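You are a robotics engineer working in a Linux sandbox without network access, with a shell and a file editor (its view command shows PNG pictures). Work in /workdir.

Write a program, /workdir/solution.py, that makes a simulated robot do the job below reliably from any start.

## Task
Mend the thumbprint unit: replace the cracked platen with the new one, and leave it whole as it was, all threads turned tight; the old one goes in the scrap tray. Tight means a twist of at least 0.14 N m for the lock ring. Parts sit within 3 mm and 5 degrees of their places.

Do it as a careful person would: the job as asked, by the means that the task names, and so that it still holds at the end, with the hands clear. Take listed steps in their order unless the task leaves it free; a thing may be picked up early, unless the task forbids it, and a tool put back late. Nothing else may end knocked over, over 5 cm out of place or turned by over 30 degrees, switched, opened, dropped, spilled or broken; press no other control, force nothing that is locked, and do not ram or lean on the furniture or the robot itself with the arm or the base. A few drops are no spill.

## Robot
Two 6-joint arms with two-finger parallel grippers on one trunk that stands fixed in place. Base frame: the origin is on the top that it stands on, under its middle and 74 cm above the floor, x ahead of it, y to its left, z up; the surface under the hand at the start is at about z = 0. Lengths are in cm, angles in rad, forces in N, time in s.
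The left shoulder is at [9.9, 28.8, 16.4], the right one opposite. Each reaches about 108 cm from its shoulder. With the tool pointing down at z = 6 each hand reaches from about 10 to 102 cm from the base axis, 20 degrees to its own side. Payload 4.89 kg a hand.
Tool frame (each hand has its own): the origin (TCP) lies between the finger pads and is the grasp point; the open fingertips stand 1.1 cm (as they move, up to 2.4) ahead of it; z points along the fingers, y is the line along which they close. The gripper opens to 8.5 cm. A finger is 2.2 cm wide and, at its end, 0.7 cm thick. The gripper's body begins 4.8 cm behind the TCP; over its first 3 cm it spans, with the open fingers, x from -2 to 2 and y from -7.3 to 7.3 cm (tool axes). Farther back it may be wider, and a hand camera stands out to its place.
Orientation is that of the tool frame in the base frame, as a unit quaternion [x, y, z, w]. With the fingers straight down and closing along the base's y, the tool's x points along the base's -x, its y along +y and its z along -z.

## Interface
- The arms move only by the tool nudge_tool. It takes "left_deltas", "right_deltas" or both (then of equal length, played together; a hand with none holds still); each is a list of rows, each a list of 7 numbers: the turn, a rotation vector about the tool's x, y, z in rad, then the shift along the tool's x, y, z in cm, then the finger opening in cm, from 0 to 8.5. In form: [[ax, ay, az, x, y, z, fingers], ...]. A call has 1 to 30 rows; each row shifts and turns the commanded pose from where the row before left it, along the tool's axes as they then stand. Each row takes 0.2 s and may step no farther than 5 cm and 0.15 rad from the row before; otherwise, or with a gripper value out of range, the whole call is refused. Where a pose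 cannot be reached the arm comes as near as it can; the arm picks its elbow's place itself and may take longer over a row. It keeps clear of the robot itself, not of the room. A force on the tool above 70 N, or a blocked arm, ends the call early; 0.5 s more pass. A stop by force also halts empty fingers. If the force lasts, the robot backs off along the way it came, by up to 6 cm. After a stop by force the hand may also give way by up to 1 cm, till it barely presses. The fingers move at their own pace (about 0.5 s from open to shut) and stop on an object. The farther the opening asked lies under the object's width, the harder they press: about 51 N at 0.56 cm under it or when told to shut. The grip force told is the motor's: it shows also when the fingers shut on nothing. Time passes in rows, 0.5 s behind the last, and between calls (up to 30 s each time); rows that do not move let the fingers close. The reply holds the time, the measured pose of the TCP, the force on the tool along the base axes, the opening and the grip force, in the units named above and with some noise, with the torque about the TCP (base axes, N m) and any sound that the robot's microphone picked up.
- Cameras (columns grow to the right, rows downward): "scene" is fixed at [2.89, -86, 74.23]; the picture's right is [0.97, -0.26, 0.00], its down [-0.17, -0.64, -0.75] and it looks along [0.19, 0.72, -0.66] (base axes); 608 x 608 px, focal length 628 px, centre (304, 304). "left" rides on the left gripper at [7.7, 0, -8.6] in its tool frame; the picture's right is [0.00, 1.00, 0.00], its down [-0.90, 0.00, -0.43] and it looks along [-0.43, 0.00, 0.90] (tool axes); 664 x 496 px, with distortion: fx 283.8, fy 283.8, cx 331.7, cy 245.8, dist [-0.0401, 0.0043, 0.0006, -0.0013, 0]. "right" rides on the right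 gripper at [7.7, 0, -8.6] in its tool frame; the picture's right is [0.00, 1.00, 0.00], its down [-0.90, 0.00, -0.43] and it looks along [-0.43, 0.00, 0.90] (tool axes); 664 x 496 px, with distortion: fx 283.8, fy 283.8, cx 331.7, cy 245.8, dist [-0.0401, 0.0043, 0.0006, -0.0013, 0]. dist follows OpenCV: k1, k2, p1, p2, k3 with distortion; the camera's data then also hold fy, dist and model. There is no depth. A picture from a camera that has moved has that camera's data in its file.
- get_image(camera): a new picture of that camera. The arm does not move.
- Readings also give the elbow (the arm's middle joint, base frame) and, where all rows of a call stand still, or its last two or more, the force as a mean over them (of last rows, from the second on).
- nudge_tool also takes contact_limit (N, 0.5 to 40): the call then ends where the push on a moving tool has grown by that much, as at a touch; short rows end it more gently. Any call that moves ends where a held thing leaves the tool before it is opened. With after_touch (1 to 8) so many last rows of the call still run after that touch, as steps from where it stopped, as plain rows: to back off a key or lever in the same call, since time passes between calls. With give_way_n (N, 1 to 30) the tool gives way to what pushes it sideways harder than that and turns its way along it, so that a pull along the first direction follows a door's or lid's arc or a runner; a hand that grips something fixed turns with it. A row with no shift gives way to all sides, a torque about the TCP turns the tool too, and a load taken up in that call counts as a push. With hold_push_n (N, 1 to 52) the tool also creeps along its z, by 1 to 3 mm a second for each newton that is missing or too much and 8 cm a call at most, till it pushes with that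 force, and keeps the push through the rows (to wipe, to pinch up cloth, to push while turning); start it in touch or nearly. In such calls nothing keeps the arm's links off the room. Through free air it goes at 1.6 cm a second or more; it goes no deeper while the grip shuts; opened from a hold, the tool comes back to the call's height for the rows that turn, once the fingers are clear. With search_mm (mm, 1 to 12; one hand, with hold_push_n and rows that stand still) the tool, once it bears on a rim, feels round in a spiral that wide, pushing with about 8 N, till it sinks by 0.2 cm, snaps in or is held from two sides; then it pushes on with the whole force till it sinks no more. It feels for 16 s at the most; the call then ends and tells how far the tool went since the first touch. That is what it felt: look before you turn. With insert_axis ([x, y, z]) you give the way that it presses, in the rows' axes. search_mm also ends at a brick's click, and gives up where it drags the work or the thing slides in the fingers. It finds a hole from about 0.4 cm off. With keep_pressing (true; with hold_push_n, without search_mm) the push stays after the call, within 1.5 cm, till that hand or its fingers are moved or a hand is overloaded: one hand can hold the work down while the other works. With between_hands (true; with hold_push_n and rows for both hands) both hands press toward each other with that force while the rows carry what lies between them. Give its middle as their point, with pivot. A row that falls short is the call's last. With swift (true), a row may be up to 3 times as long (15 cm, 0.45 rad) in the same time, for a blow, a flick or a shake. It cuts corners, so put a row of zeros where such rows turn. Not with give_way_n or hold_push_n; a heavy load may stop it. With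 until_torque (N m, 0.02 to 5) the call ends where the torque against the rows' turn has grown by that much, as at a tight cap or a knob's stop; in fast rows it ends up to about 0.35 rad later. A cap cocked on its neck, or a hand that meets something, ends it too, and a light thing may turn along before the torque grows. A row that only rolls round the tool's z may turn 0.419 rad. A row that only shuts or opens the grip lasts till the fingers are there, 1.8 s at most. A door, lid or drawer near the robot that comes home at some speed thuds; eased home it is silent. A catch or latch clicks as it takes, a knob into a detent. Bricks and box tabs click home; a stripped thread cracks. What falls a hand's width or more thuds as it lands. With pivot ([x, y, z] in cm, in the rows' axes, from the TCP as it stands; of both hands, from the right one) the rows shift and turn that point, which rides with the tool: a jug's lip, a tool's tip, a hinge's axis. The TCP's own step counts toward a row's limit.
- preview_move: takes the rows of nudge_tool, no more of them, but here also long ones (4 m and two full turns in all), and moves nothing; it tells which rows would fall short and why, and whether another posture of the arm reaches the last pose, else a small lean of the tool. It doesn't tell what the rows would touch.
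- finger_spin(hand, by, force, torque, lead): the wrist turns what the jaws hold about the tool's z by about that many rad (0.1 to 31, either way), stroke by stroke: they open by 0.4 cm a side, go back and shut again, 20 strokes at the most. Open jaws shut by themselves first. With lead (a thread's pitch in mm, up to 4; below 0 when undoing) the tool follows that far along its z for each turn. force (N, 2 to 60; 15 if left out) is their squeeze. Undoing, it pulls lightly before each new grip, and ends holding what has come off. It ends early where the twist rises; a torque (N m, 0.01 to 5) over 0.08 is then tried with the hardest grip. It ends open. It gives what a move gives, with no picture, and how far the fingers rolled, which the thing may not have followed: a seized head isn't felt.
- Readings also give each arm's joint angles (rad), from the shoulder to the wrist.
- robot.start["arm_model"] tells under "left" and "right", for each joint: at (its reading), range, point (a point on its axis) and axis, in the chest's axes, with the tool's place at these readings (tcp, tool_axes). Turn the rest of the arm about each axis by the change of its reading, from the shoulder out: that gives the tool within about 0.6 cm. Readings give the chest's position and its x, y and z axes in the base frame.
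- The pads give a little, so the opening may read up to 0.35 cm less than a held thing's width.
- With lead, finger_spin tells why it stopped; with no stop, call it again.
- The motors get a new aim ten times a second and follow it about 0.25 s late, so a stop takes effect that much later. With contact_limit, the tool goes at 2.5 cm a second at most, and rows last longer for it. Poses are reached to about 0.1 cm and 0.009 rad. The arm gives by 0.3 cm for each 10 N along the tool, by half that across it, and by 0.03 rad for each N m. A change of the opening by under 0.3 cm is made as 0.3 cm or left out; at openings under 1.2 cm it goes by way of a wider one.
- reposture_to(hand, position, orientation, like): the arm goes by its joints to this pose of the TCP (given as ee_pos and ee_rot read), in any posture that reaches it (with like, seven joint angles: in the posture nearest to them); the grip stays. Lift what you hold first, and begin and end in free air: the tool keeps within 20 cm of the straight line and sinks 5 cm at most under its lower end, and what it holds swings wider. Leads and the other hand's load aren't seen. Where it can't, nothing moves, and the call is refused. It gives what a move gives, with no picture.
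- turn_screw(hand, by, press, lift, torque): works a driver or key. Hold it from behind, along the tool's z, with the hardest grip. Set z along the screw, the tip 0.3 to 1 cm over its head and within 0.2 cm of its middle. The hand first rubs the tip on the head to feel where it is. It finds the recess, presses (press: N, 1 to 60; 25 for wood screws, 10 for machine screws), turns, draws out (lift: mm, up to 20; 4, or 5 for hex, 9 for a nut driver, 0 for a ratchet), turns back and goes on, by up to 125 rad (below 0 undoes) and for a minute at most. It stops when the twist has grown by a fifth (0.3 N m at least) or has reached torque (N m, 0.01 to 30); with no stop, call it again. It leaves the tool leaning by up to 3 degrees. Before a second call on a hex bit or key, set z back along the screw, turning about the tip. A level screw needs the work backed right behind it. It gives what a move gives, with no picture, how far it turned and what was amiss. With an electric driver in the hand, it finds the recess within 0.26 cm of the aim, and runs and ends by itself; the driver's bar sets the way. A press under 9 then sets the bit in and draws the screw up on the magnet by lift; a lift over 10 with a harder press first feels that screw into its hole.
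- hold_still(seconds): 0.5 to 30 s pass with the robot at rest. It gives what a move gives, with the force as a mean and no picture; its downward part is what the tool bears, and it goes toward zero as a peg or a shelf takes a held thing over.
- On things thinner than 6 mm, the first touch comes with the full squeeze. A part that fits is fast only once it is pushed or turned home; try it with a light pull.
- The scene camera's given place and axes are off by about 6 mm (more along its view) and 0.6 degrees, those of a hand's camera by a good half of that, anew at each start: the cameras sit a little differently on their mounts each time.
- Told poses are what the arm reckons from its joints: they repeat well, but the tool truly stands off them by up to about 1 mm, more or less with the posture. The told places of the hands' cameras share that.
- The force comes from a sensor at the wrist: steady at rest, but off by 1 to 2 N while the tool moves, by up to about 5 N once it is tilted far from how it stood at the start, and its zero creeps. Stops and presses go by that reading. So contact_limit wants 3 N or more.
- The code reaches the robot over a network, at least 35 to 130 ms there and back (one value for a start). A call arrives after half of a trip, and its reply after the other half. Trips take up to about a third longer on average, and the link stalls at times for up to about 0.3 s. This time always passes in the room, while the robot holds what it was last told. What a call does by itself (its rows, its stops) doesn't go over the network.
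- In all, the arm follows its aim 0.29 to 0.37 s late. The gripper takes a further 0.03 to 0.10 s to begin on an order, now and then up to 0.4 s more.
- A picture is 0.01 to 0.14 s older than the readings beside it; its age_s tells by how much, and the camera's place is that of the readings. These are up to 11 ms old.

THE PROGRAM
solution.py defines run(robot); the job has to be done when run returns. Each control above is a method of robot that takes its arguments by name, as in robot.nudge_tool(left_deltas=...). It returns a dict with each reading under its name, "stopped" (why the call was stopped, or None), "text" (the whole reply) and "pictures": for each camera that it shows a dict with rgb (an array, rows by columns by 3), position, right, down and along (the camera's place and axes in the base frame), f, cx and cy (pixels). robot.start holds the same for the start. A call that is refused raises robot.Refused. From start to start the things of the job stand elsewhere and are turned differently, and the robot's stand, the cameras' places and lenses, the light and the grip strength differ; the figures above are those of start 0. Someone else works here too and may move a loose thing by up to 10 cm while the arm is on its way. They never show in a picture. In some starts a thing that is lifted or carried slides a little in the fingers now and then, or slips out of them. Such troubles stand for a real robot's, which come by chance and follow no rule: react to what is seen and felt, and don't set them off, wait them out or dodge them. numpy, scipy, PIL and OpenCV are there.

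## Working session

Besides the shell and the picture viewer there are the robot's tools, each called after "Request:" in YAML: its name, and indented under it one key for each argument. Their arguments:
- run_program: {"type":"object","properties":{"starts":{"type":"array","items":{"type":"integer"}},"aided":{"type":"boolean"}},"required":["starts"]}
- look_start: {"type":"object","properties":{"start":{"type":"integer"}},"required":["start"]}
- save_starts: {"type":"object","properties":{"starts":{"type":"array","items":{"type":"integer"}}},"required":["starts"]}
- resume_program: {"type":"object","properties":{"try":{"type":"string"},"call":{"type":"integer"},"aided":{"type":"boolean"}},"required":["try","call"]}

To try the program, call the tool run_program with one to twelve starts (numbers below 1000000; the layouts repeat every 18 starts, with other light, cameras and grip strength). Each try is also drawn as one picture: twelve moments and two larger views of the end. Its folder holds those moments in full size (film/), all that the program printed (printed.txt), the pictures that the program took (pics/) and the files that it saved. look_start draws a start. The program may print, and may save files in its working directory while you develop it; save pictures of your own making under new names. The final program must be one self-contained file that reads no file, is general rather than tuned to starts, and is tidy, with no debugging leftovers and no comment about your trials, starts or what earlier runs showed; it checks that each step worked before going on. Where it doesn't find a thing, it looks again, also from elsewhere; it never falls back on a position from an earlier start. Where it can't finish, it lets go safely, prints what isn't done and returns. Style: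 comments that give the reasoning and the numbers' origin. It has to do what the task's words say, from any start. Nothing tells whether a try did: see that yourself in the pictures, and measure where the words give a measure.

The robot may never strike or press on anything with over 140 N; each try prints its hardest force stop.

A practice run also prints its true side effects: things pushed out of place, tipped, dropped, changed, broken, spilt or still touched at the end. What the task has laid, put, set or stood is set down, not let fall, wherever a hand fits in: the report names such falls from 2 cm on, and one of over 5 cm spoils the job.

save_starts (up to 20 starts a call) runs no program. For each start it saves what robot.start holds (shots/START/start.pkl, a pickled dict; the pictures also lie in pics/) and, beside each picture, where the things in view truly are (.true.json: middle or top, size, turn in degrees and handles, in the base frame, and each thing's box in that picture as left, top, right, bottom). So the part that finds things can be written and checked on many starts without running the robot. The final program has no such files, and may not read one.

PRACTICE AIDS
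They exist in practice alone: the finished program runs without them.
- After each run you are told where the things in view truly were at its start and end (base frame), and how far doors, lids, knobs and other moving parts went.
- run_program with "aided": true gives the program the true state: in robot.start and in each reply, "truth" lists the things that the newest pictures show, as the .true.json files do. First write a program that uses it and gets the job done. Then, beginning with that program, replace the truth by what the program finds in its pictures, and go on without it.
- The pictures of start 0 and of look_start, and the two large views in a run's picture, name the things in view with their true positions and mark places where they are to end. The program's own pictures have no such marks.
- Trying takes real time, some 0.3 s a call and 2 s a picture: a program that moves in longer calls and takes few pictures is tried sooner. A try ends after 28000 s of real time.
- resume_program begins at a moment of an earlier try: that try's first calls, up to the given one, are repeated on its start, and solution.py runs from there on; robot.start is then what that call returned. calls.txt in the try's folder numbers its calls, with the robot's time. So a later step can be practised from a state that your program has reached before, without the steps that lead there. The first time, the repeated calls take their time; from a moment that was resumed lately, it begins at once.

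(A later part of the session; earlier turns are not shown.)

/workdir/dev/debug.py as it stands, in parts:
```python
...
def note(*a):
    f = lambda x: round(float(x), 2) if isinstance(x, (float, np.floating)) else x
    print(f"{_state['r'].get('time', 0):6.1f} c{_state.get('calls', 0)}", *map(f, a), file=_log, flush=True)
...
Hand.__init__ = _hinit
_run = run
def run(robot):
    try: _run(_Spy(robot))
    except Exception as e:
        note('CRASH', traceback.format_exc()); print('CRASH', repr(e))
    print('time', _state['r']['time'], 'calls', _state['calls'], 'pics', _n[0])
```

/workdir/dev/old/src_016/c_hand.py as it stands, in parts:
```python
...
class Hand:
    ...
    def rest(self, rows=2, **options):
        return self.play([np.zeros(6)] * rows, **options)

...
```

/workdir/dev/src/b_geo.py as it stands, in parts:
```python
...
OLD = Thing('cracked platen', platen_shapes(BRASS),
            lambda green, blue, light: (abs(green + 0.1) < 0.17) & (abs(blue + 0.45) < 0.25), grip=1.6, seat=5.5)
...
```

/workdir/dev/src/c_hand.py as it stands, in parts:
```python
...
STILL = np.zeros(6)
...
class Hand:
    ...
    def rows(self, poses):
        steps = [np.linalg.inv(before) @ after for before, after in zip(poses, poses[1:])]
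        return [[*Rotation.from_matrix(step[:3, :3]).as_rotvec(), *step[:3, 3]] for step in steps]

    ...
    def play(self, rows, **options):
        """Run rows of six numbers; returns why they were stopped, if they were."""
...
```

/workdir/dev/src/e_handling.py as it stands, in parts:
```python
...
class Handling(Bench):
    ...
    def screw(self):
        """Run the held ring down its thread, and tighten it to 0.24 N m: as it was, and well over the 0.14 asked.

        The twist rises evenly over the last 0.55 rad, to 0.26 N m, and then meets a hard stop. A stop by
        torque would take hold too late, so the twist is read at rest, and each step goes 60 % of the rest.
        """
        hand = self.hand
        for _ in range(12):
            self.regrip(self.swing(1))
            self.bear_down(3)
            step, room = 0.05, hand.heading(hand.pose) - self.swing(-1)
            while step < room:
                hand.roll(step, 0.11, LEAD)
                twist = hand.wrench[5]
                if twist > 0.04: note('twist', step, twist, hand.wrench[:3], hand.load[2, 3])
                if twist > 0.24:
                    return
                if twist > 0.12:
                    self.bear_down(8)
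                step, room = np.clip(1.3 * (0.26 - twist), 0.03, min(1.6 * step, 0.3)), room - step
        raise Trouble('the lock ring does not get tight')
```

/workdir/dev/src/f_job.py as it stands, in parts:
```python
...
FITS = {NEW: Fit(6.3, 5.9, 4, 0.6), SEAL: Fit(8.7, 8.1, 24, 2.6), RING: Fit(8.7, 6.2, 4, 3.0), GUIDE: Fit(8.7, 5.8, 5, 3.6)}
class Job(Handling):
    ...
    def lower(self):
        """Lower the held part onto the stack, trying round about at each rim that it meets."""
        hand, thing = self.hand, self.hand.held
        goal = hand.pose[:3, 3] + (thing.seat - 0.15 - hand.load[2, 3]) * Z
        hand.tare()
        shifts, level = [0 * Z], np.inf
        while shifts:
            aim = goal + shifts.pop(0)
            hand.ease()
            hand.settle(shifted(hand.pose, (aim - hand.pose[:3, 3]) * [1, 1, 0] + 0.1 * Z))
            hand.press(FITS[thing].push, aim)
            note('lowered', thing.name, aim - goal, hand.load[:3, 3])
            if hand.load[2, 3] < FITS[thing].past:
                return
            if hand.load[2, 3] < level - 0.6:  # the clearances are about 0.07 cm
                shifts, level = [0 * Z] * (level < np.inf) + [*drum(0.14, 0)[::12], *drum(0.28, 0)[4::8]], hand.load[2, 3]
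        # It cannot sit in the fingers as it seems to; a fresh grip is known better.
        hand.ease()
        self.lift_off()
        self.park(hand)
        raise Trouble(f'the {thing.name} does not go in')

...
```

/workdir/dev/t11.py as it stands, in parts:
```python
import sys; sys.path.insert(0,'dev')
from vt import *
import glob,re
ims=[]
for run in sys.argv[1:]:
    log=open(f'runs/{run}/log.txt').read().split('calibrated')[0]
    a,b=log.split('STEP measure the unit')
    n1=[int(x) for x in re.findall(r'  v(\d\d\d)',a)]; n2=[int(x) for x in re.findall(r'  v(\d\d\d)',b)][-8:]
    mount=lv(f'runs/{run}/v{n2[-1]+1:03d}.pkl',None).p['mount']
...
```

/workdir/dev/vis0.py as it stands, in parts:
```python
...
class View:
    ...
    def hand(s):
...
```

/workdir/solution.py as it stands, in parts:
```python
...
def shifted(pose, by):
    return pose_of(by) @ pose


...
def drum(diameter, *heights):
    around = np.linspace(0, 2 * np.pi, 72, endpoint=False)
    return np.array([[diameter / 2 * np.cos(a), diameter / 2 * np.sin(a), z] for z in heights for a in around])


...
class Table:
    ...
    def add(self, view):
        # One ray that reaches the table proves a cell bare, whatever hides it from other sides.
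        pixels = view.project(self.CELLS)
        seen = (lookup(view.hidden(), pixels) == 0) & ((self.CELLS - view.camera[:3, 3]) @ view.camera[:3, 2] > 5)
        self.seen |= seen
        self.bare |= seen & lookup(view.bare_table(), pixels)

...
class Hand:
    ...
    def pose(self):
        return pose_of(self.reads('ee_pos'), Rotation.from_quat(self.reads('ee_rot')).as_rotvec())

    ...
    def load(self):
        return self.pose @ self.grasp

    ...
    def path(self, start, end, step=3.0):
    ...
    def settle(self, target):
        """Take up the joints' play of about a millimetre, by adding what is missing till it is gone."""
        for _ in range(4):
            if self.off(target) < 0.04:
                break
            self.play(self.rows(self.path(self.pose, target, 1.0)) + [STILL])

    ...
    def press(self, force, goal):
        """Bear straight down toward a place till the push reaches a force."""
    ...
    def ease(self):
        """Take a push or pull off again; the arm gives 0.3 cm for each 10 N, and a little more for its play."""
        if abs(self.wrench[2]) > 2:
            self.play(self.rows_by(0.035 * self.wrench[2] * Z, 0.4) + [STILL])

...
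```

```bash
cd /workdir && python3 --version && python3 - <<'EOF'
p='dev/src/f_job.py'
s=open(p).read()
old=s[s.index("        shifts, level = [0 * Z], np.inf"):s.index("        # It cannot sit in the fingers")]
new='''        raster = [0 * Z, *drum(0.14, 0)[::12], *drum(0.28, 0)[4::8]]  # the clearances are about 0.07 cm
        shifts, level = list(raster), None
        while shifts:
            aim = goal + shifts.pop(0)
            hand.ease()
            hand.settle(shifted(hand.pose, (aim - hand.pose[:3, 3]) * [1, 1, 0] + 0.1 * Z))
            hand.press(FITS[thing].push, aim)
            note('lowered', thing.name, aim - goal, hand.load[:3, 3])
            if hand.load[2, 3] < FITS[thing].past:
                return
            if level is None or hand.load[2, 3] < level - 0.6:
                shifts, level = raster[level is None:], hand.load[2, 3]
'''
s=s.replace(old,new)
open(p,'w').write(s)
p='dev/debug.py'
s=open(p).read()
s=s.replace("_run = run\n","""import sys
_hit = set()
def _line(code, n):
    if code.co_filename.endswith('solution.py'): _hit.add(n)
    return sys.monitoring.DISABLE
sys.monitoring.use_tool_id(1, 'cov'); sys.monitoring.register_callback(1, sys.monitoring.events.LINE, _line); sys.monitoring.set_events(1, sys.monitoring.events.LINE)
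_run = run
""").replace("    print('time',","    open('cov.txt', 'w').write(' '.join(map(str, sorted(_hit))))\n    print('time',")
open(p,'w').write(s)
EOF
cat > dev/cov.py <<'EOF'
"""Lines of the current sources that no run has executed (matched by text within their function)."""
import ast, glob, os, sys
def keyed(src):
    out = {}
    lines = src.splitlines()
    for f in ast.walk(ast.parse(src)):
        if isinstance(f, ast.FunctionDef):
            for n in ast.walk(f):
                if isinstance(n, ast.stmt) and n is not f and not (isinstance(n, ast.Expr) and isinstance(n.value, ast.Constant)):
                    out[n.lineno] = (f.name, lines[n.lineno - 1].strip(), lines[n.lineno - 2].strip())
    return out
hit = set()
for c in glob.glob('/workdir/runs/*/cov.txt'):
    b = f"/workdir/dev/builds/{os.path.basename(os.path.dirname(c))[:3]}.py"
    if os.path.exists(b):
        k = keyed(open(b).read())
        hit |= {k[n] for n in map(int, open(c).read().split()) if n in k}
now = keyed(''.join(open(f).read() for f in sorted(glob.glob('/workdir/dev/src/*.py'))))
for n, k in sorted(now.items()):
    if k not in hit and not k[1].startswith('note('): print(n, k[0], '|', k[1][:130])
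EOF
cat > dev/build.sh <<'EOF'
#!/bin/bash
cd /workdir
if [ "$1" = final ]; then python3 dev/strip.py > solution.py; else cat dev/src/*.py dev/debug.py $1 > solution.py; fi
mkdir -p dev/builds; n=$(ls runs | tail -1 | cut -c1-3); cp solution.py dev/builds/$(printf %03d $((10#$n + 1))).py
python3 -c "import ast;ast.parse(open('solution.py').read())" && wc -l solution.py
EOF
cat > dev/sum.sh <<'EOF'
#!/bin/bash
for r in /workdir/runs/$1_start*; do echo "$(basename $r): $(grep 'lowered' $r/log.txt | awk '{printf "%s", $4=="new"?"P":$4=="seal"?"S":$4=="lock"?"R":"G"}') | $(grep 'felt' $r/log.txt | awk '{printf "%s ", $NF}')| $(grep ' home ' $r/log.txt | awk '{printf "%s ", $NF}')| $(grep twist $r/log.txt | tail -1 | awk '{print $5}') | pulls $(grep -c ' pull ' $r/log.txt) | $(grep SOUND $r/log.txt | awk '{printf "%s ", $5}')"; done
EOF
chmod +x dev/sum.sh; dev/build.sh; df -h /workdir | tail -1; du -sh runs
```

```text
Python 3.13.15
1501 solution.py
/dev/vda        252G  5.9G   76G   8% /
4.5G	runs
```

Request:
run_program:
  starts: [3,101,102,103,104,105,106,107,108,109,110,111]
  aided: true

```text
start 3: the program ran to its end; ended at 895 s after 697 calls; force stops 0; side effects: none; picture: runs/032_start3/film.png
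truly, at the start (base frame, cm): thumbprint unit middle [25.0, -8.9, 3.2], turned -135.0 degrees; platen middle [26.5, -26.2, 1.6], turned -70.0 degrees; finger guide middle [25.0, -8.9, 6.9], turned -135.0 degrees; cracked platen middle [25.0, -8.9, 7.1], turned -135.0 degrees; scrap tray top [27.0, 19.0, 0.4], turned -90.0 degrees; leaflet middle [50.3, -31.5, 13.3], turned -78.0 degrees
truly, at the end (base frame, cm): thumbprint unit middle [24.9, -8.9, 3.2], turned -135.0 degrees; platen middle [24.9, -8.9, 7.1], turned -87.0 degrees; platen seal middle [24.9, -8.9, 7.7], turned 135.0 degrees; lock ring middle [24.9, -8.9, 7.0], turned -42.0 degrees; finger guide middle [24.9, -8.9, 6.9], turned -135.0 degrees; cracked platen middle [27.1, 19.0, 1.8], turned -112.0 degrees; scrap tray top [27.0, 19.0, 0.4], turned -90.0 degrees; leaflet middle [50.3, -31.5, 13.3], turned -78.0 degrees; scrap tray middle [27.0, 19.0, 1.4], turned -90.0 degrees
The unit is mended.
time 894.5 calls 697 pics 62

start 101: the program ran to its end; ended at 867 s after 721 calls; force stops 0; side effects: none; picture: runs/032_start101/film.png
truly, at the start (base frame, cm): thumbprint unit middle [31.6, -13.3, 3.2], turned -69.0 degrees; platen middle [23.5, -36.3, 1.6], turned 110.0 degrees; lock ring middle [31.6, -13.3, 7.0], turned -69.0 degrees; finger guide middle [31.6, -13.3, 6.9], turned -69.0 degrees; cracked platen middle [31.6, -13.3, 7.1], turned -69.0 degrees; scrap tray top [27.0, 19.0, 0.4], turned -90.0 degrees; leaflet middle [53.7, -41.5, 13.3], turned -90.0 degrees; scrap tray middle [27.0, 19.0, 1.4], turned -90.0 degrees
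truly, at the end (base frame, cm): thumbprint unit middle [31.4, -13.3, 3.2], turned -69.0 degrees; platen middle [31.4, -13.3, 7.1], turned 106.0 degrees; platen seal middle [31.4, -13.3, 7.7], turned -161.0 degrees; lock ring middle [31.4, -13.3, 7.0], turned -15.0 degrees; finger guide middle [31.4, -13.3, 6.9], turned -69.0 degrees; cracked platen middle [26.6, 19.3, 1.8], turned -112.0 degrees; scrap tray top [27.0, 19.0, 0.4], turned -90.0 degrees; leaflet middle [53.7, -41.5, 13.3], turned -90.0 degrees
The unit is mended.
time 867.1 calls 721 pics 64

start 102: the program ran to its end; ended at 970 s after 730 calls; force stops 0; side effects: none; picture: runs/032_start102/film.png
truly, at the start (base frame, cm): thumbprint unit middle [13.4, 6.8, 3.2], turned -106.0 degrees; platen middle [28.7, 1.8, 1.6], turned 12.0 degrees; finger guide middle [13.4, 6.8, 6.9], turned -106.0 degrees; cracked platen middle [13.4, 6.8, 7.1], turned -106.0 degrees; scrap tray top [22.0, 29.0, 0.4], turned -90.0 degrees; scrap tray middle [22.0, 29.0, 1.4], turned -90.0 degrees
truly, at the end (base frame, cm): thumbprint unit middle [13.4, 6.7, 3.2], turned -106.0 degrees; platen middle [13.3, 6.7, 7.1], turned 13.0 degrees; platen seal middle [13.3, 6.7, 7.7], turned 140.0 degrees; finger guide middle [13.4, 6.7, 6.9], turned -106.0 degrees; cracked platen middle [22.0, 28.7, 1.8], turned 46.0 degrees; scrap tray top [22.0, 29.0, 0.4], turned -90.0 degrees; leaflet middle [42.7, -32.8, 13.3], turned -77.0 degrees; scrap tray middle [22.0, 29.0, 1.4], turned -90.0 degrees
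Trouble: the seal is not where it was
The unit is mended.
time 969.5 calls 730 pics 71

start 103: the program ran to its end; ended at 826 s after 686 calls; force stops 0; side effects: none; picture: runs/032_start103/film.png
truly, at the start (base frame, cm): thumbprint unit middle [20.7, 3.1, 3.2], turned -68.0 degrees; platen middle [31.8, -26.2, 1.6], turned -120.0 degrees; finger guide middle [20.7, 3.1, 6.9], turned -68.0 degrees; cracked platen middle [20.7, 3.1, 7.1], turned -68.0 degrees; scrap tray top [32.0, 24.0, 0.4], turned -90.0 degrees; leaflet middle [49.8, -34.0, 13.3], turned -83.0 degrees; scrap tray middle [32.0, 24.0, 1.4], turned -90.0 degrees
truly, at the end (base frame, cm): thumbprint unit middle [20.6, 3.0, 3.2], turned -68.0 degrees; platen seal middle [20.6, 3.0, 7.7], turned 180.0 degrees; lock ring middle [20.6, 3.0, 7.0], turned -18.0 degrees; cracked platen middle [31.7, 23.7, 1.8], turned -100.0 degrees; scrap tray top [32.0, 24.0, 0.4], turned -90.0 degrees; leaflet middle [49.8, -34.0, 13.3], turned -83.0 degrees; scrap tray middle [32.0, 24.0, 1.4], turned -90.0 degrees
The unit is mended.
time 825.6 calls 686 pics 62

start 104: the program ran to its end; ended at 921 s after 789 calls; force stops 0; side effects: none; picture: runs/032_start104/film.png
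truly, at the start (base frame, cm): thumbprint unit middle [14.7, -8.9, 3.2], turned -95.0 degrees; platen middle [27.7, -9.3, 1.6], turned 50.0 degrees; lock ring middle [14.7, -8.9, 7.0], turned -95.0 degrees; finger guide middle [14.7, -8.9, 6.9], turned -95.0 degrees; cracked platen middle [14.7, -8.9, 7.1], turned -95.0 degrees; scrap tray top [22.0, 14.0, 0.4], turned -90.0 degrees; leaflet middle [45.9, -43.6, 13.3], turned -104.0 degrees
truly, at the end (base frame, cm): thumbprint unit middle [14.7, -8.9, 3.2], turned -94.0 degrees; platen middle [14.8, -9.0, 7.1], turned 53.0 degrees; platen seal middle [14.7, -8.9, 7.7], turned 158.0 degrees; lock ring middle [14.7, -8.9, 7.0], turned -16.0 degrees; finger guide middle [14.7, -8.9, 6.9], turned -94.0 degrees; cracked platen middle [22.2, 13.7, 1.8], turned -125.0 degrees; scrap tray top [22.0, 14.0, 0.4], turned -90.0 degrees; leaflet middle [45.9, -43.6, 13.3], turned -104.0 degrees
Trouble: the finger guide is not where it was
The unit is mended.
time 920.6 calls 789 pics 73

start 105: the program ran to its end; ended at 1033 s after 800 calls; force stops 0; side effects: none; picture: runs/032_start105/film.png
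truly, at the start (base frame, cm): thumbprint unit middle [22.5, 0.4, 3.2], turned -10.0 degrees; platen middle [15.4, -27.4, 1.6], turned 29.0 degrees; lock ring middle [22.5, 0.4, 7.0], turned -10.0 degrees; finger guide middle [22.5, 0.4, 6.9], turned -10.0 degrees; cracked platen middle [22.5, 0.4, 7.1], turned -10.0 degrees; scrap tray top [32.0, 24.0, 0.4], turned -90.0 degrees; leaflet middle [49.4, -32.2, 13.3], turned -104.0 degrees; scrap tray middle [32.0, 24.0, 1.4], turned -90.0 degrees
truly, at the end (base frame, cm): thumbprint unit middle [22.4, 0.3, 3.2], turned -10.0 degrees; platen middle [22.4, 0.3, 7.1], turned 23.0 degrees; platen seal middle [22.4, 0.2, 7.7], turned -121.0 degrees; lock ring middle [22.4, 0.3, 7.0], turned 83.0 degrees; finger guide middle [22.4, 0.3, 6.9], turned -9.0 degrees; cracked platen middle [32.1, 23.9, 1.8], turned -100.0 degrees; scrap tray top [32.0, 24.0, 0.4], turned -90.0 degrees; leaflet middle [49.4, -32.2, 13.3], turned -104.0 degrees; scrap tray middle [32.0, 24.0, 1.4], turned -90.0 degrees
Trouble: the finger guide is not where it was
The unit is mended.
time 1032.5 calls 800 pics 88

start 106: the program ran to its end; ended at 849 s after 661 calls; force stops 0; side effects: none; picture: runs/032_start106/film.png
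truly, at the start (base frame, cm): thumbprint unit middle [31.8, -10.6, 3.2], turned -6.0 degrees; lock ring middle [31.8, -10.6, 7.0], turned -6.0 degrees; finger guide middle [31.8, -10.6, 6.9], turned -6.0 degrees; cracked platen middle [31.8, -10.6, 7.1], turned -6.0 degrees; scrap tray top [27.0, 19.0, 0.4], turned -90.0 degrees; leaflet middle [56.3, -41.5, 13.3], turned -92.0 degrees; scrap tray middle [27.0, 19.0, 1.4], turned -90.0 degrees
truly, at the end (base frame, cm): thumbprint unit middle [31.7, -10.7, 3.2], turned -6.0 degrees; platen middle [31.6, -10.7, 7.1], turned 154.0 degrees; platen seal middle [31.6, -10.7, 7.7], turned -96.0 degrees; lock ring middle [31.7, -10.7, 7.0], turned 67.0 degrees; finger guide middle [31.7, -10.7, 6.9], turned -6.0 degrees; cracked platen middle [27.4, 19.0, 1.8], turned -112.0 degrees; scrap tray top [27.0, 19.0, 0.4], turned -90.0 degrees; leaflet middle [56.3, -41.5, 13.3], turned -92.0 degrees; scrap tray middle [27.0, 19.0, 1.4], turned -90.0 degrees
The unit is mended.
time 849.0 calls 661 pics 62

start 107: the program ran to its end; ended at 1050 s after 836 calls; force stops 0; side effects: none; picture: runs/032_start107/film.png
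truly, at the start (base frame, cm): thumbprint unit middle [19.3, 3.5, 3.2], turned -115.0 degrees; platen middle [35.9, -18.2, 1.6], turned 66.0 degrees; lock ring middle [19.3, 3.5, 7.0], turned -115.0 degrees; finger guide middle [19.3, 3.5, 6.9], turned -115.0 degrees; cracked platen middle [19.3, 3.5, 7.1], turned -115.0 degrees; scrap tray top [32.0, 24.0, 0.4], turned -90.0 degrees; leaflet middle [55.3, -37.3, 13.3], turned -96.0 degrees; scrap tray middle [32.0, 24.0, 1.4], turned -90.0 degrees
truly, at the end (base frame, cm): thumbprint unit middle [19.2, 3.4, 3.2], turned -115.0 degrees; platen middle [19.1, 3.3, 7.1], turned 66.0 degrees; lock ring middle [19.2, 3.4, 7.0], turned -38.0 degrees; finger guide middle [19.2, 3.4, 6.9], turned -116.0 degrees; cracked platen middle [31.9, 24.1, 1.8], turned 79.0 degrees; scrap tray top [32.1, 24.2, 0.4], turned -88.0 degrees; leaflet middle [55.3, -37.3, 13.3], turned -96.0 degrees; scrap tray middle [32.1, 24.2, 1.4], turned -88.0 degrees
Trouble: the seal with the cracked platen slipped out of the fingers
The unit is mended.
time 1049.6 calls 836 pics 90

start 108: the program ran to its end; ended at 980 s after 798 calls; force stops 0; side effects: none; picture: runs/032_start108/film.png
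truly, at the start (base frame, cm): thumbprint unit middle [15.6, 0.4, 3.2], turned -126.0 degrees; platen middle [24.9, -15.1, 1.6], turned -26.0 degrees; finger guide middle [15.6, 0.4, 6.9], turned -126.0 degrees; cracked platen middle [15.6, 0.4, 7.1], turned -126.0 degrees; leaflet middle [50.8, -33.1, 13.3], turned -89.0 degrees
truly, at the end (base frame, cm): thumbprint unit middle [15.5, 0.4, 3.2], turned -126.0 degrees; platen seal middle [15.5, 0.4, 7.7], turned 121.0 degrees; finger guide middle [15.5, 0.4, 6.9], turned -126.0 degrees; cracked platen middle [22.8, 29.9, 1.8], turned 41.0 degrees; scrap tray top [22.0, 29.0, 0.4], turned -90.0 degrees; leaflet middle [50.8, -33.1, 13.3], turned -89.0 degrees; scrap tray middle [22.0, 29.0, 1.4], turned -90.0 degrees
The unit is mended.
time 980.5 calls 798 pics 62

start 109: the program ran to its end; ended at 855 s after 687 calls; force stops 0; side effects: none; picture: runs/032_start109/film.png
truly, at the start (base frame, cm): thumbprint unit middle [24.0, -4.5, 3.2], turned -31.0 degrees; platen middle [35.2, -17.4, 1.6], turned -25.0 degrees; finger guide middle [24.0, -4.5, 6.9], turned -31.0 degrees; scrap tray top [27.0, 19.0, 0.4], turned -90.0 degrees; leaflet middle [49.1, -36.3, 13.3], turned -89.0 degrees; scrap tray middle [27.0, 19.0, 1.4], turned -90.0 degrees
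truly, at the end (base frame, cm): thumbprint unit middle [23.9, -4.6, 3.2], turned -31.0 degrees; platen middle [23.9, -4.6, 7.1], turned -44.0 degrees; platen seal middle [23.8, -4.6, 7.7], turned -144.0 degrees; lock ring middle [23.9, -4.6, 7.0], turned 59.0 degrees; finger guide middle [23.9, -4.6, 6.9], turned -31.0 degrees; cracked platen middle [27.1, 19.4, 1.8], turned -112.0 degrees; scrap tray top [27.0, 19.0, 0.4], turned -90.0 degrees; leaflet middle [49.1, -36.3, 13.3], turned -89.0 degrees; scrap tray middle [27.0, 19.0, 1.4], turned -90.0 degrees
The unit is mended.
time 855.4 calls 687 pics 62

start 110: the program ran to its end; ended at 914 s after 731 calls; force stops 0; side effects: none; picture: runs/032_start110/film.png
truly, at the start (base frame, cm): thumbprint unit middle [22.3, -5.1, 3.2], turned -98.0 degrees; platen middle [35.9, -18.4, 1.6], turned -102.0 degrees; finger guide middle [22.3, -5.1, 6.9], turned -98.0 degrees; cracked platen middle [22.3, -5.1, 7.1], turned -98.0 degrees; scrap tray top [17.0, 19.0, 0.4], turned -90.0 degrees; leaflet middle [42.6, -44.8, 13.3], turned -99.0 degrees
truly, at the end (base frame, cm): thumbprint unit middle [22.2, -5.3, 3.2], turned -98.0 degrees; platen seal middle [22.2, -5.3, 7.7], turned 150.0 degrees; lock ring middle [22.2, -5.3, 7.0], turned -45.0 degrees; finger guide middle [22.2, -5.3, 6.9], turned -98.0 degrees; cracked platen middle [17.1, 19.2, 1.8], turned -11.0 degrees; scrap tray top [17.0, 19.0, 0.4], turned -90.0 degrees; leaflet middle [42.6, -44.8, 13.3], turned -99.0 degrees
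The unit is mended.
time 913.7 calls 731 pics 61

start 111: the program ran to its end; ended at 925 s after 725 calls; force stops 0; side effects: none; picture: runs/032_start111/film.png
truly, at the start (base frame, cm): thumbprint unit middle [25.0, -8.9, 3.2], turned -135.0 degrees; platen middle [26.5, -26.2, 1.6], turned -70.0 degrees; finger guide middle [25.0, -8.9, 6.9], turned -135.0 degrees; cracked platen middle [25.0, -8.9, 7.1], turned -135.0 degrees; scrap tray top [27.0, 19.0, 0.4], turned -90.0 degrees; leaflet middle [50.3, -31.5, 13.3], turned -78.0 degrees; scrap tray middle [27.0, 19.0, 1.4], turned -90.0 degrees
truly, at the end (base frame, cm): thumbprint unit middle [24.9, -9.0, 3.2], turned -135.0 degrees; platen middle [24.9, -9.0, 7.1], turned -92.0 degrees; platen seal middle [24.9, -9.0, 7.7], turned 136.0 degrees; lock ring middle [24.9, -9.0, 7.0], turned -39.0 degrees; finger guide middle [24.9, -9.0, 6.9], turned -135.0 degrees; cracked platen middle [27.0, 19.2, 1.8], turned -112.0 degrees; scrap tray top [27.0, 19.0, 0.4], turned -90.0 degrees; leaflet middle [50.3, -31.5, 13.3], turned -78.0 degrees; scrap tray middle [27.0, 19.0, 1.4], turned -90.0 degrees
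The unit is mended.
time 924.5 calls 725 pics 62
```

```bash
cd /workdir && dev/sum.sh 032; python3 dev/cov.py
```

```text
032_start101: PSRG | 0.06 0.02 -0.02 0.13 | -0.03 | 0.25 | pulls 16 | pop snap 
032_start102: PSRG | 0.04 0.01 -0.05 0.12 | -0.07 | 0.6 | pulls 14 | pop snap 
032_start103: PSRG | -0.06 -0.08 -0.13 0.03 | -0.13 | 0.25 | pulls 14 | pop snap 
032_start104: PPPPSRRRRRG | 0.01 -0.04 -0.07 0.08 | -0.08 | 0.24 | pulls 14 | pop snap 
032_start105: PSRG | -0.01 -0.02 -0.07 0.1 | -0.07 | 0.25 | pulls 16 | pop snap 
032_start106: PSRG | -0.01 -0.08 -0.13 0.02 | -0.13 | 0.25 | pulls 14 | pop snap 
032_start107: PSRG | 0.05 0.01 -0.04 0.13 | -0.06 | 0.26 | pulls 20 | pop thud snap 
032_start108: PSRGGGGGGGGGGGGGGG | 0.04 -0.02 -0.06 0.12 | -0.08 | 0.25 | pulls 14 | pop snap 
032_start109: PSRG | -0.01 -0.03 -0.1 0.06 | -0.11 | 0.39 | pulls 14 | pop snap 
032_start110: PSRRRRRRRG | -0.02 -0.04 -0.1 0.06 | -0.09 | 0.24 | pulls 14 | pop snap 
032_start111: PSRRRRRRG | 0.02 -0.05 -0.05 0.08 | -0.09 | 0.26 | pulls 14 | pop snap 
032_start3: PSRG | 0.01 -0.04 -0.07 0.09 | -0.08 | 0.25 | pulls 14 | pop snap 
92 block | ball = np.concatenate([drum(2 * np.cos(a), np.sin(a))[::6] for a in np.linspace(-np.pi / 2, np.pi / 2, 7)])
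93 block | return (corners[:, None] + rounding * ball).reshape(-1, 3)
97 raised | return [shape._replace(points=shape.points + by * Z) for shape in shapes]
101 rim | return Shape(drum(diameter, z), None, False)
106 platen_shapes | return [Shape(np.r_[drum(2.17, bare, 3.08), drum(1.98, 3.18)], cue, True), Shape(drum(2.78, 0, 1.8), None, True)]
116 __init__ | self.name, self.shapes, self.colour, self.period, self.grip, self.seat = name, shapes, colour, period, grip, seat
117 __init__ | self.points = np.concatenate([shape.points for shape in shapes])
118 __init__ | self.width, _, self.height = np.ptp(self.points, axis=0)
119 __init__ | self.middle = self.height / 2 * Z
120 __init__ | self.radius = np.linalg.norm(self.points[:, :2], axis=1).max()
121 __init__ | self.opening = self.width + 1.7
122 __init__ | self.tops = np.concatenate([grid(0.5, 0.125) * np.ptp(shape.points, axis=0) + shape.points[:, 2].max() * Z
337 fit | return pose, 0.0
507 __init__ | super().__init__(f'the {hand.side} hand cannot get to where it is needed')
508 __init__ | self.hand = hand
699 go | raise Trouble(f'the {self.side} hand was stopped on its way')
701 go | raise Trouble(f'the {self.side} hand could not get to {np.round(target[:3, 3])}')
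750 look | picture = self.robot.get_image(camera=self.side)['pictures'][self.side]
751 look | return View(picture, self.reads('ee_pos'), float(self.reads('finger_gap')), self.mount)
803 choose | raise OutOfReach(hand)
857 survey | raise Trouble('not found: ' + ', '.join(thing.name for thing in seen if thing not in found))
891 find | break
892 find | raise Trouble(f'the {thing.name} is not to be seen')
904 calibrate | raise Trouble('the views of the unit do not agree')
925 locate | places.append(unit + thing.seat * Z + thing.middle)
931 locate | raise Trouble(f'the {thing.name} is nowhere to be seen')
989 close_on | hand.fingers(thing.opening)
990 close_on | self.at[thing] = pose
991 close_on | self.unsure.add(thing)
992 close_on | raise Trouble(f'the fingers missed the {thing.name}')
1013 fetch | self.park(hand)
1028 fetch | if thing not in self.stack:
1029 fetch | self.unsure.add(thing)
1030 fetch | raise Trouble(f'the fingers met something on their way to the {thing.name}')
1045 get | raise Trouble(f'the {thing.name} could not be stood up')
1056 lift_off | self.close_on(thing, self.at[thing])
1065 lift_off | hand.go(level)
1066 lift_off | self.let_go(hand)
1067 lift_off | raise Trouble(f'the {thing.name} does not come off')
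1113 set_down | self.table.shun(hand.load[:3, 3])
1114 set_down | raise Trouble(f'the {thing.name} did not come down on a free spot')
1171 unscrew | break
1179 unscrew | raise Trouble('the lock ring does not come off')
1201 screw | raise Trouble('the lock ring does not get tight')
1231 part_them | return
1247 part_them | raise Trouble('the hands met')
1254 part_them | elif helper.holds(OLD) or OLD.colour(*view.tints)[glass].mean() > 0.2:
1255 part_them | raise Trouble('the helper missed the cracked platen')
1257 part_them | self.at[OLD] = shifted(self.at[UNIT], OLD.seat * Z)
1258 part_them | self.unsure.add(OLD)
1262 part_them | helper.fingers(5)
1271 pull_apart | if hand.dropped and helper.holds(OLD):  # the seal has stayed on the glass
1272 pull_apart | hand.dropped, helper.held = None, PAIR
1273 pull_apart | raise
1275 pull_apart | raise Trouble('the helper lost the cracked platen')
1284 scrap | self.fetch(OLD)
1285 scrap | hand = self.hand
1292 scrap | raise Trouble('the cracked platen lies beside the tray')
1325 bring | raise Trouble(f'the {thing.name} has turned in the fingers')
1348 lower | hand.ease()
1349 lower | self.lift_off()
1350 lower | self.park(hand)
1351 lower | raise Trouble(f'the {thing.name} does not go in')
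1373 press_home | raise Trouble(f'the {thing.name} sits {10 * proud:+.0f} mm off its place')
1384 get_clear | hand.ease()
1385 get_clear | self.let_go(hand)
1394 recover | return
1396 recover | self.hand, self.helper = self.helper, self.hand
1398 recover | self.stand_by(self.hand)
1399 recover | self.park(self.helper)
1404 recover | self.calibrate()
1420 attempt | return False
1427 leave | self.park(hand)
1447 run | elif step != job.scrap:  # the unit can be made whole without that one
1448 run | break
```

View /workdir/runs/032_start107/film.png

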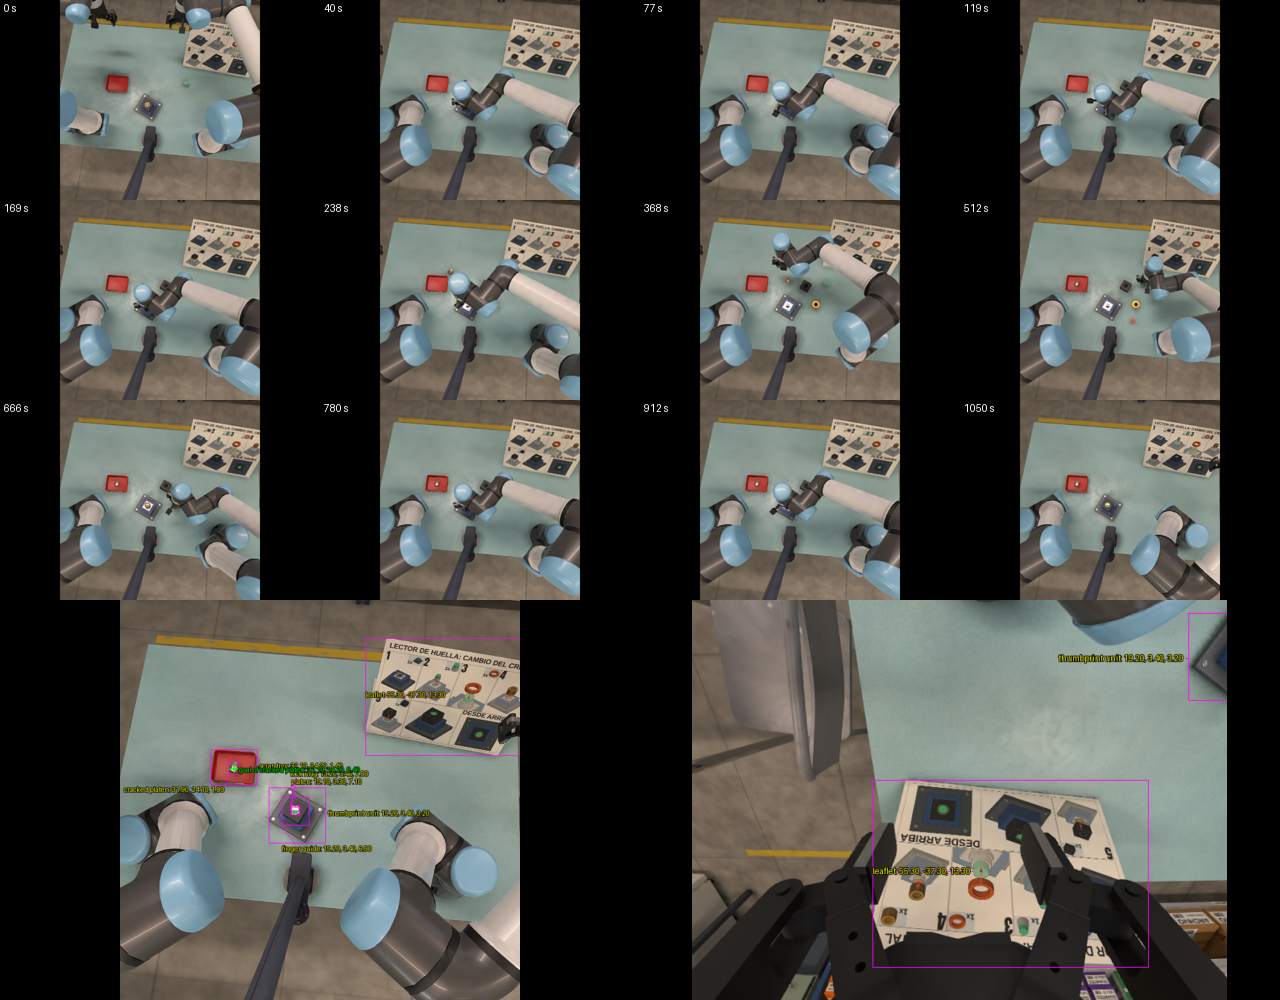

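```bash
cd /workdir && echo 102; grep 'twist' runs/032_start102/log.txt | tail -8; echo 109; grep 'twist' runs/032_start109/log.txt | tail -6; echo 108; grep -v 'SHORT\|chose' runs/032_start108/log.txt | sed -n '/STEP put in the finger/,$p' | cut -c1-215; echo 107;  grep -v 'SHORT' runs/032_start107/log.txt | sed -n '/STEP lay/,/STEP put in the new/p' | cut -c1-215
```

```text
102
 694.0 c519 twist 0.3 0.05 [-1.1 -1.1  4.8] 5.89
 734.6 c549 twist 0.3 0.04 [ 0.  -0.9  4.9] 5.81
 795.9 c592 twist 0.3 0.07 [-2.9 -1.5  3.8] 5.61
 797.7 c593 twist 0.25 0.18 [ 0.3 -0.7  2.5] 5.59
 802.6 c597 twist 0.1 0.22 [-0.2 -3.  10.8] 5.59
 803.8 c598 twist 0.05 0.22 [-0.5 -3.4 10.6] 5.59
 805.0 c599 twist 0.05 0.6 [-0.6 -3.4 10.7] 5.58
109
 687.1 c543 twist 0.3 0.15 [-3.   1.4  2.8] 5.58
 690.8 c546 twist 0.14 0.24 [-1.5 -2.2  8.7] 5.57
 691.9 c547 twist 0.03 0.24 [-1.6 -2.2  8.6] 5.57
 693.0 c548 twist 0.03 0.23 [-1.3 -2.1  8.9] 5.57
 694.1 c549 twist 0.04 0.24 [-1.6 -2.3  8.5] 5.57
 695.2 c550 twist 0.03 0.39 [-1.4 -1.8  8.1] 5.57
108
 729.6 c580 STEP put in the finger guide
 733.3 c585   v057 r [31.97 -2.98  7.81] -0.63 unit15.5,0.4,0.0/y-126 plat15.6,0.4,5.5 seal15.6,0.4,7.3 guid31.9,-3.0,0.0/y-126 old22.8,29.9,-0.1/t90 tray22.0,29.0,0.0
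 733.3 c585 see finger guide [31.96 -2.96] 54.32 1.77 [0.98]
 743.9 c592 closed finger guide 5.48 [ 0.1 -0.2  3. ]
 743.9 c593   v058 r [32.   -2.98  3.48] -0.62 unit15.5,0.4,0.0/y-126 plat15.6,0.4,5.5 seal15.6,0.4,7.3 guid31.9,-3.0,0.0/y-126 old22.8,29.9,-0.1/t90 tray22.0,29.0,0.0
 743.9 c593 held finger guide [-0.03  0.    0.  ] -0.04
 745.5 c594 pull 0.01 [-0.1 -0.1 -0.3]
 745.5 c594 pull 0.01 [-0.1 -0.1 -0.3]
 752.7 c599   v059 r [15.65  0.34 13.69] -0.62 unit15.5,0.4,0.0/y-126 plat15.6,0.4,5.5 seal15.6,0.4,7.3 ring15.5,0.4,5.6 guid15.6,0.3,10.2/y-126 old22.8,29.9,-0.1/t90 tray22.0,29.0,0.0
 752.7 c599 held finger guide [0.01 0.   0.  ] -0.04
 752.7 c599 see unit [15.56  0.39] 54.08 1.88 [0.99]
 752.7 c599 line [-0.07  0.03 -1.11]
 757.7 c604   v060 r [15.6   0.42 12.54] -0.62 unit15.5,0.4,0.0/y-126 plat15.6,0.4,5.5 seal15.6,0.4,7.3 ring15.5,0.4,5.6 guid15.5,0.4,9.0/y-126 old22.8,29.9,-0.1/t90 tray22.0,29.0,0.0
 757.7 c604 held finger guide [-0.  0.  0.] -0.04
 757.7 c604 see unit [15.57  0.39] 54.17 1.89 [1.0]
 757.7 c604 line [-0.01 -0.05  0.04]
 799.7 c641 pressed [0.01 0.04 1.29] [-0.2  -1.8   5.3  -0.27  0.09  0.01]
 799.7 c641 lowered finger guide [0. 0. 0.] [15.59  0.4   6.14]
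 808.6 c649 pressed [0.02 0.04 1.32] [-0.1  -0.7   6.2  -0.12  0.29  0.03]
 808.6 c649 lowered finger guide [0.07 0.   0.  ] [15.64  0.43  6.17]
 818.7 c658 pressed [0.03 0.01 1.29] [-0.1  -0.3   6.3  -0.22  0.11  0.01]
 818.7 c658 lowered finger guide [0.04 0.06 0.  ] [15.59  0.44  6.14]
 827.7 c666 pressed [-0.02 -0.    1.33] [-1.7   0.7   5.8  -0.02 -0.03  0.04]
 827.7 c666 lowered finger guide [-0.04  0.06  0.  ] [15.49  0.46  6.18]
 837.8 c675 pressed [0.02 0.   1.31] [-0.5   2.    5.4  -0.07  0.01  0.02]
 837.8 c675 lowered finger guide [-0.07  0.    0.  ] [15.51  0.41  6.16]
 850.2 c686 pressed [ 0.02 -0.01  0.96] [ 0.5  -0.7   5.8  -0.02  0.17  0.02]
 850.2 c686 lowered finger guide [-0.04 -0.06  0.  ] [15.56  0.34  5.81]
 855.8 c691 pressed [-0.03  0.02  0.95] [ 0.    0.    5.7  -0.07  0.17  0.02]
 855.8 c691 lowered finger guide [ 0.04 -0.06  0.  ] [15.59  0.37  5.8 ]
 867.0 c701 pressed [-0.03 -0.07  0.97] [-4.4  -4.6   7.8  -0.27  0.31 -0.04]
 867.0 c701 lowered finger guide [0.13 0.05 0.  ] [15.7   0.41  5.82]
 878.2 c711 pressed [ 0.03 -0.08  0.98] [ 0.1  -5.    7.   -0.37  0.16  0.04]
 878.2 c711 lowered finger guide [0.07 0.12 0.  ] [15.69  0.5   5.83]
 888.3 c720 pressed [ 0.04 -0.01  0.97] [-1.   -4.7   5.9  -0.32  0.14 -0.01]
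 888.3 c720 lowered finger guide [-0.02  0.14  0.  ] [15.58  0.64  5.82]
 898.4 c729 pressed [ 0.08 -0.02  0.97] [ 4.6  -4.    7.3  -0.3  -0.1   0.01]
 898.4 c729 lowered finger guide [-0.11  0.09  0.  ] [15.52  0.59  5.82]
 907.4 c737 pressed [0.07 0.05 0.98] [ 5.    0.8   6.   -0.07 -0.16  0.02]
 907.4 c737 lowered finger guide [-0.14  0.    0.  ] [15.47  0.57  5.83]
 916.4 c745 pressed [0.01 0.03 0.97] [ 0.6   1.9   7.1  -0.1   0.01  0.03]
 916.4 c745 lowered finger guide [-0.11 -0.09  0.  ] [15.42  0.43  5.82]
 925.4 c753 pressed [-0.04  0.09  0.98] [-5.2   5.7   5.1   0.08  0.21  0.09]
 925.4 c753 lowered finger guide [-0.02 -0.14  0.  ] [15.47  0.42  5.83]
 935.4 c762 pressed [-0.02  0.03  0.94] [-3.1   2.1   6.   -0.08  0.24  0.02]
 935.4 c762 lowered finger guide [ 0.07 -0.12  0.  ] [15.62  0.36  5.79]
 939.6 c766   v061 r [15.7   0.22 13.03] -0.62 unit15.5,0.4,0.0/y-126 plat15.6,0.4,5.5 seal15.5,0.4,7.3 ring15.5,0.4,5.6 guid15.6,0.3,5.1/y-126 old22.8,29.9,-0.1/t90 tray22.0,29.0,0.0
 939.6 c766 see unit [15.54  0.36] 54.54 1.81 [1.0]
 956.6 c781 pressed [ 0.02 -0.    0.52] [-0.2  -0.7   5.5   0.1  -0.03  0.  ]
 956.6 c781 felt finger guide 0.12
 961.1 c786    SOUND heard snap [1.8, -1.0, 23.4] [0.1, 0.9, -0.8]
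 969.6 c792 pressed [-0.01 -0.01  0.52] [-2.1  -2.7  49.6  -0.16  0.06 -0.01]
 969.6 c792 home finger guide -0.08
107
 472.5 c362 STEP lay the cracked platen in the tray
 478.2 c366 chose 27 0.28 [31.7  23.81 22.  ] -0.18 0.0
 482.3 c370   v058 l [31.7  23.8  21.97] -0.18 unit19.2,3.4,0.0/y-115 plat35.9,-18.2,0.0 seal12.0,-12.1,0.0 ring22.0,-12.9,0.0 guid33.0,-6.0,0.0/y-115 old33.0,23.6,19.0/t90 tray32.0,24.2,0.0
 482.3 c370 find scrap tray [31.88 24.08] 91.79 0.91
 482.3 c371 chose 405 8.0 [30.64 24.33  3.06] -0.18 0.0
 490.9 c373 set cracked platen [30.35 24.38  1.85] 0.46
 494.0 c376 chose 27 0.0 [31.88 24.08 22.  ] -0.17 0.0
 496.9 c379   v059 l [31.9  24.13 22.02] -0.17 unit19.2,3.4,0.0/y-115 plat35.9,-18.2,0.0 seal12.0,-12.1,0.0 ring22.0,-12.9,0.0 guid33.0,-6.0,0.0/y-115 old31.9,24.1,0.1/t90 tray32.1,24.2,0.0
 496.9 c379 find scrap tray [31.88 24.07] 91.84 0.91
 500.2 c381 STEP put in the new platen
```

```bash
cd /workdir && grep -l 'crack' runs/*/log.txt | xargs grep -h 'SOUND.*crack' | head; grep -h ' twist ' runs/0[1-3]*/log.txt | awk '{print $5}' | sort -n | tail -5 | tr '\n' ' '; python3 - <<'EOF'
p='dev/src/e_handling.py'
s=open(p).read()
s=s.replace('''        The twist rises evenly over the last 0.55 rad, to 0.26 N m, and then meets a hard stop. A stop by
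        torque would take hold too late, so the twist is read at rest, and each step goes 60 % of the rest.
''','''        The twist rises evenly over the last 0.5 rad, and meets a hard stop from 0.22 N m on. A stop by
        torque would take hold too late, so the twist is read at rest, and each step goes 60 % of the rest.
''')
s=s.replace("np.clip(1.3 * (0.26 - twist), 0.03, min(1.6 * step, 0.3))","np.clip(1.3 * (0.22 - twist), 0.02, min(1.6 * step, 0.3))")
open(p,'w').write(s)
EOF
cat > dev/inj.py <<'EOF'

# ===== practice: let a carried part go at random moments =====
import random
_seed = random.SystemRandom().randrange(10 ** 6); _rng = random.Random(_seed); _drops = [0]
_go = Hand.go
def _dropping_go(self, *targets, step=3.0):
    for target in targets:
        far = np.linalg.norm((target - self.pose)[:3, 3])
        if self.held and far > 3 and _drops[0] < 3 and _rng.random() < (0.2 if self.held is OLD else 0.075):
            way = self.path(self.pose, target, 2.0)
            self.play(self.rows(way[:_rng.randrange(1, len(way)) + 1]))
            _drops[0] += 1
            note('INJECT drop', self.held.name, self.pose[:3, 3], _seed); print('drop', self.held.name, np.round(self.pose[:3, 3]))
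            self.robot.nudge_tool(**{f'{self.side}_deltas': [[0] * 6 + [self.held.width + 1.2]] * 3})
            self.play([STILL] * 3)
        _go(self, target, step=step)
Hand.go = _dropping_go
EOF
rm -rf runs/00[0-9]_* runs/01[0-6]_* 2>/dev/null; du -sh runs; dev/build.sh dev/inj.py
```

```text
0.27 0.28 0.38 0.39 0.6 4.1G	runs
1518 solution.py
```

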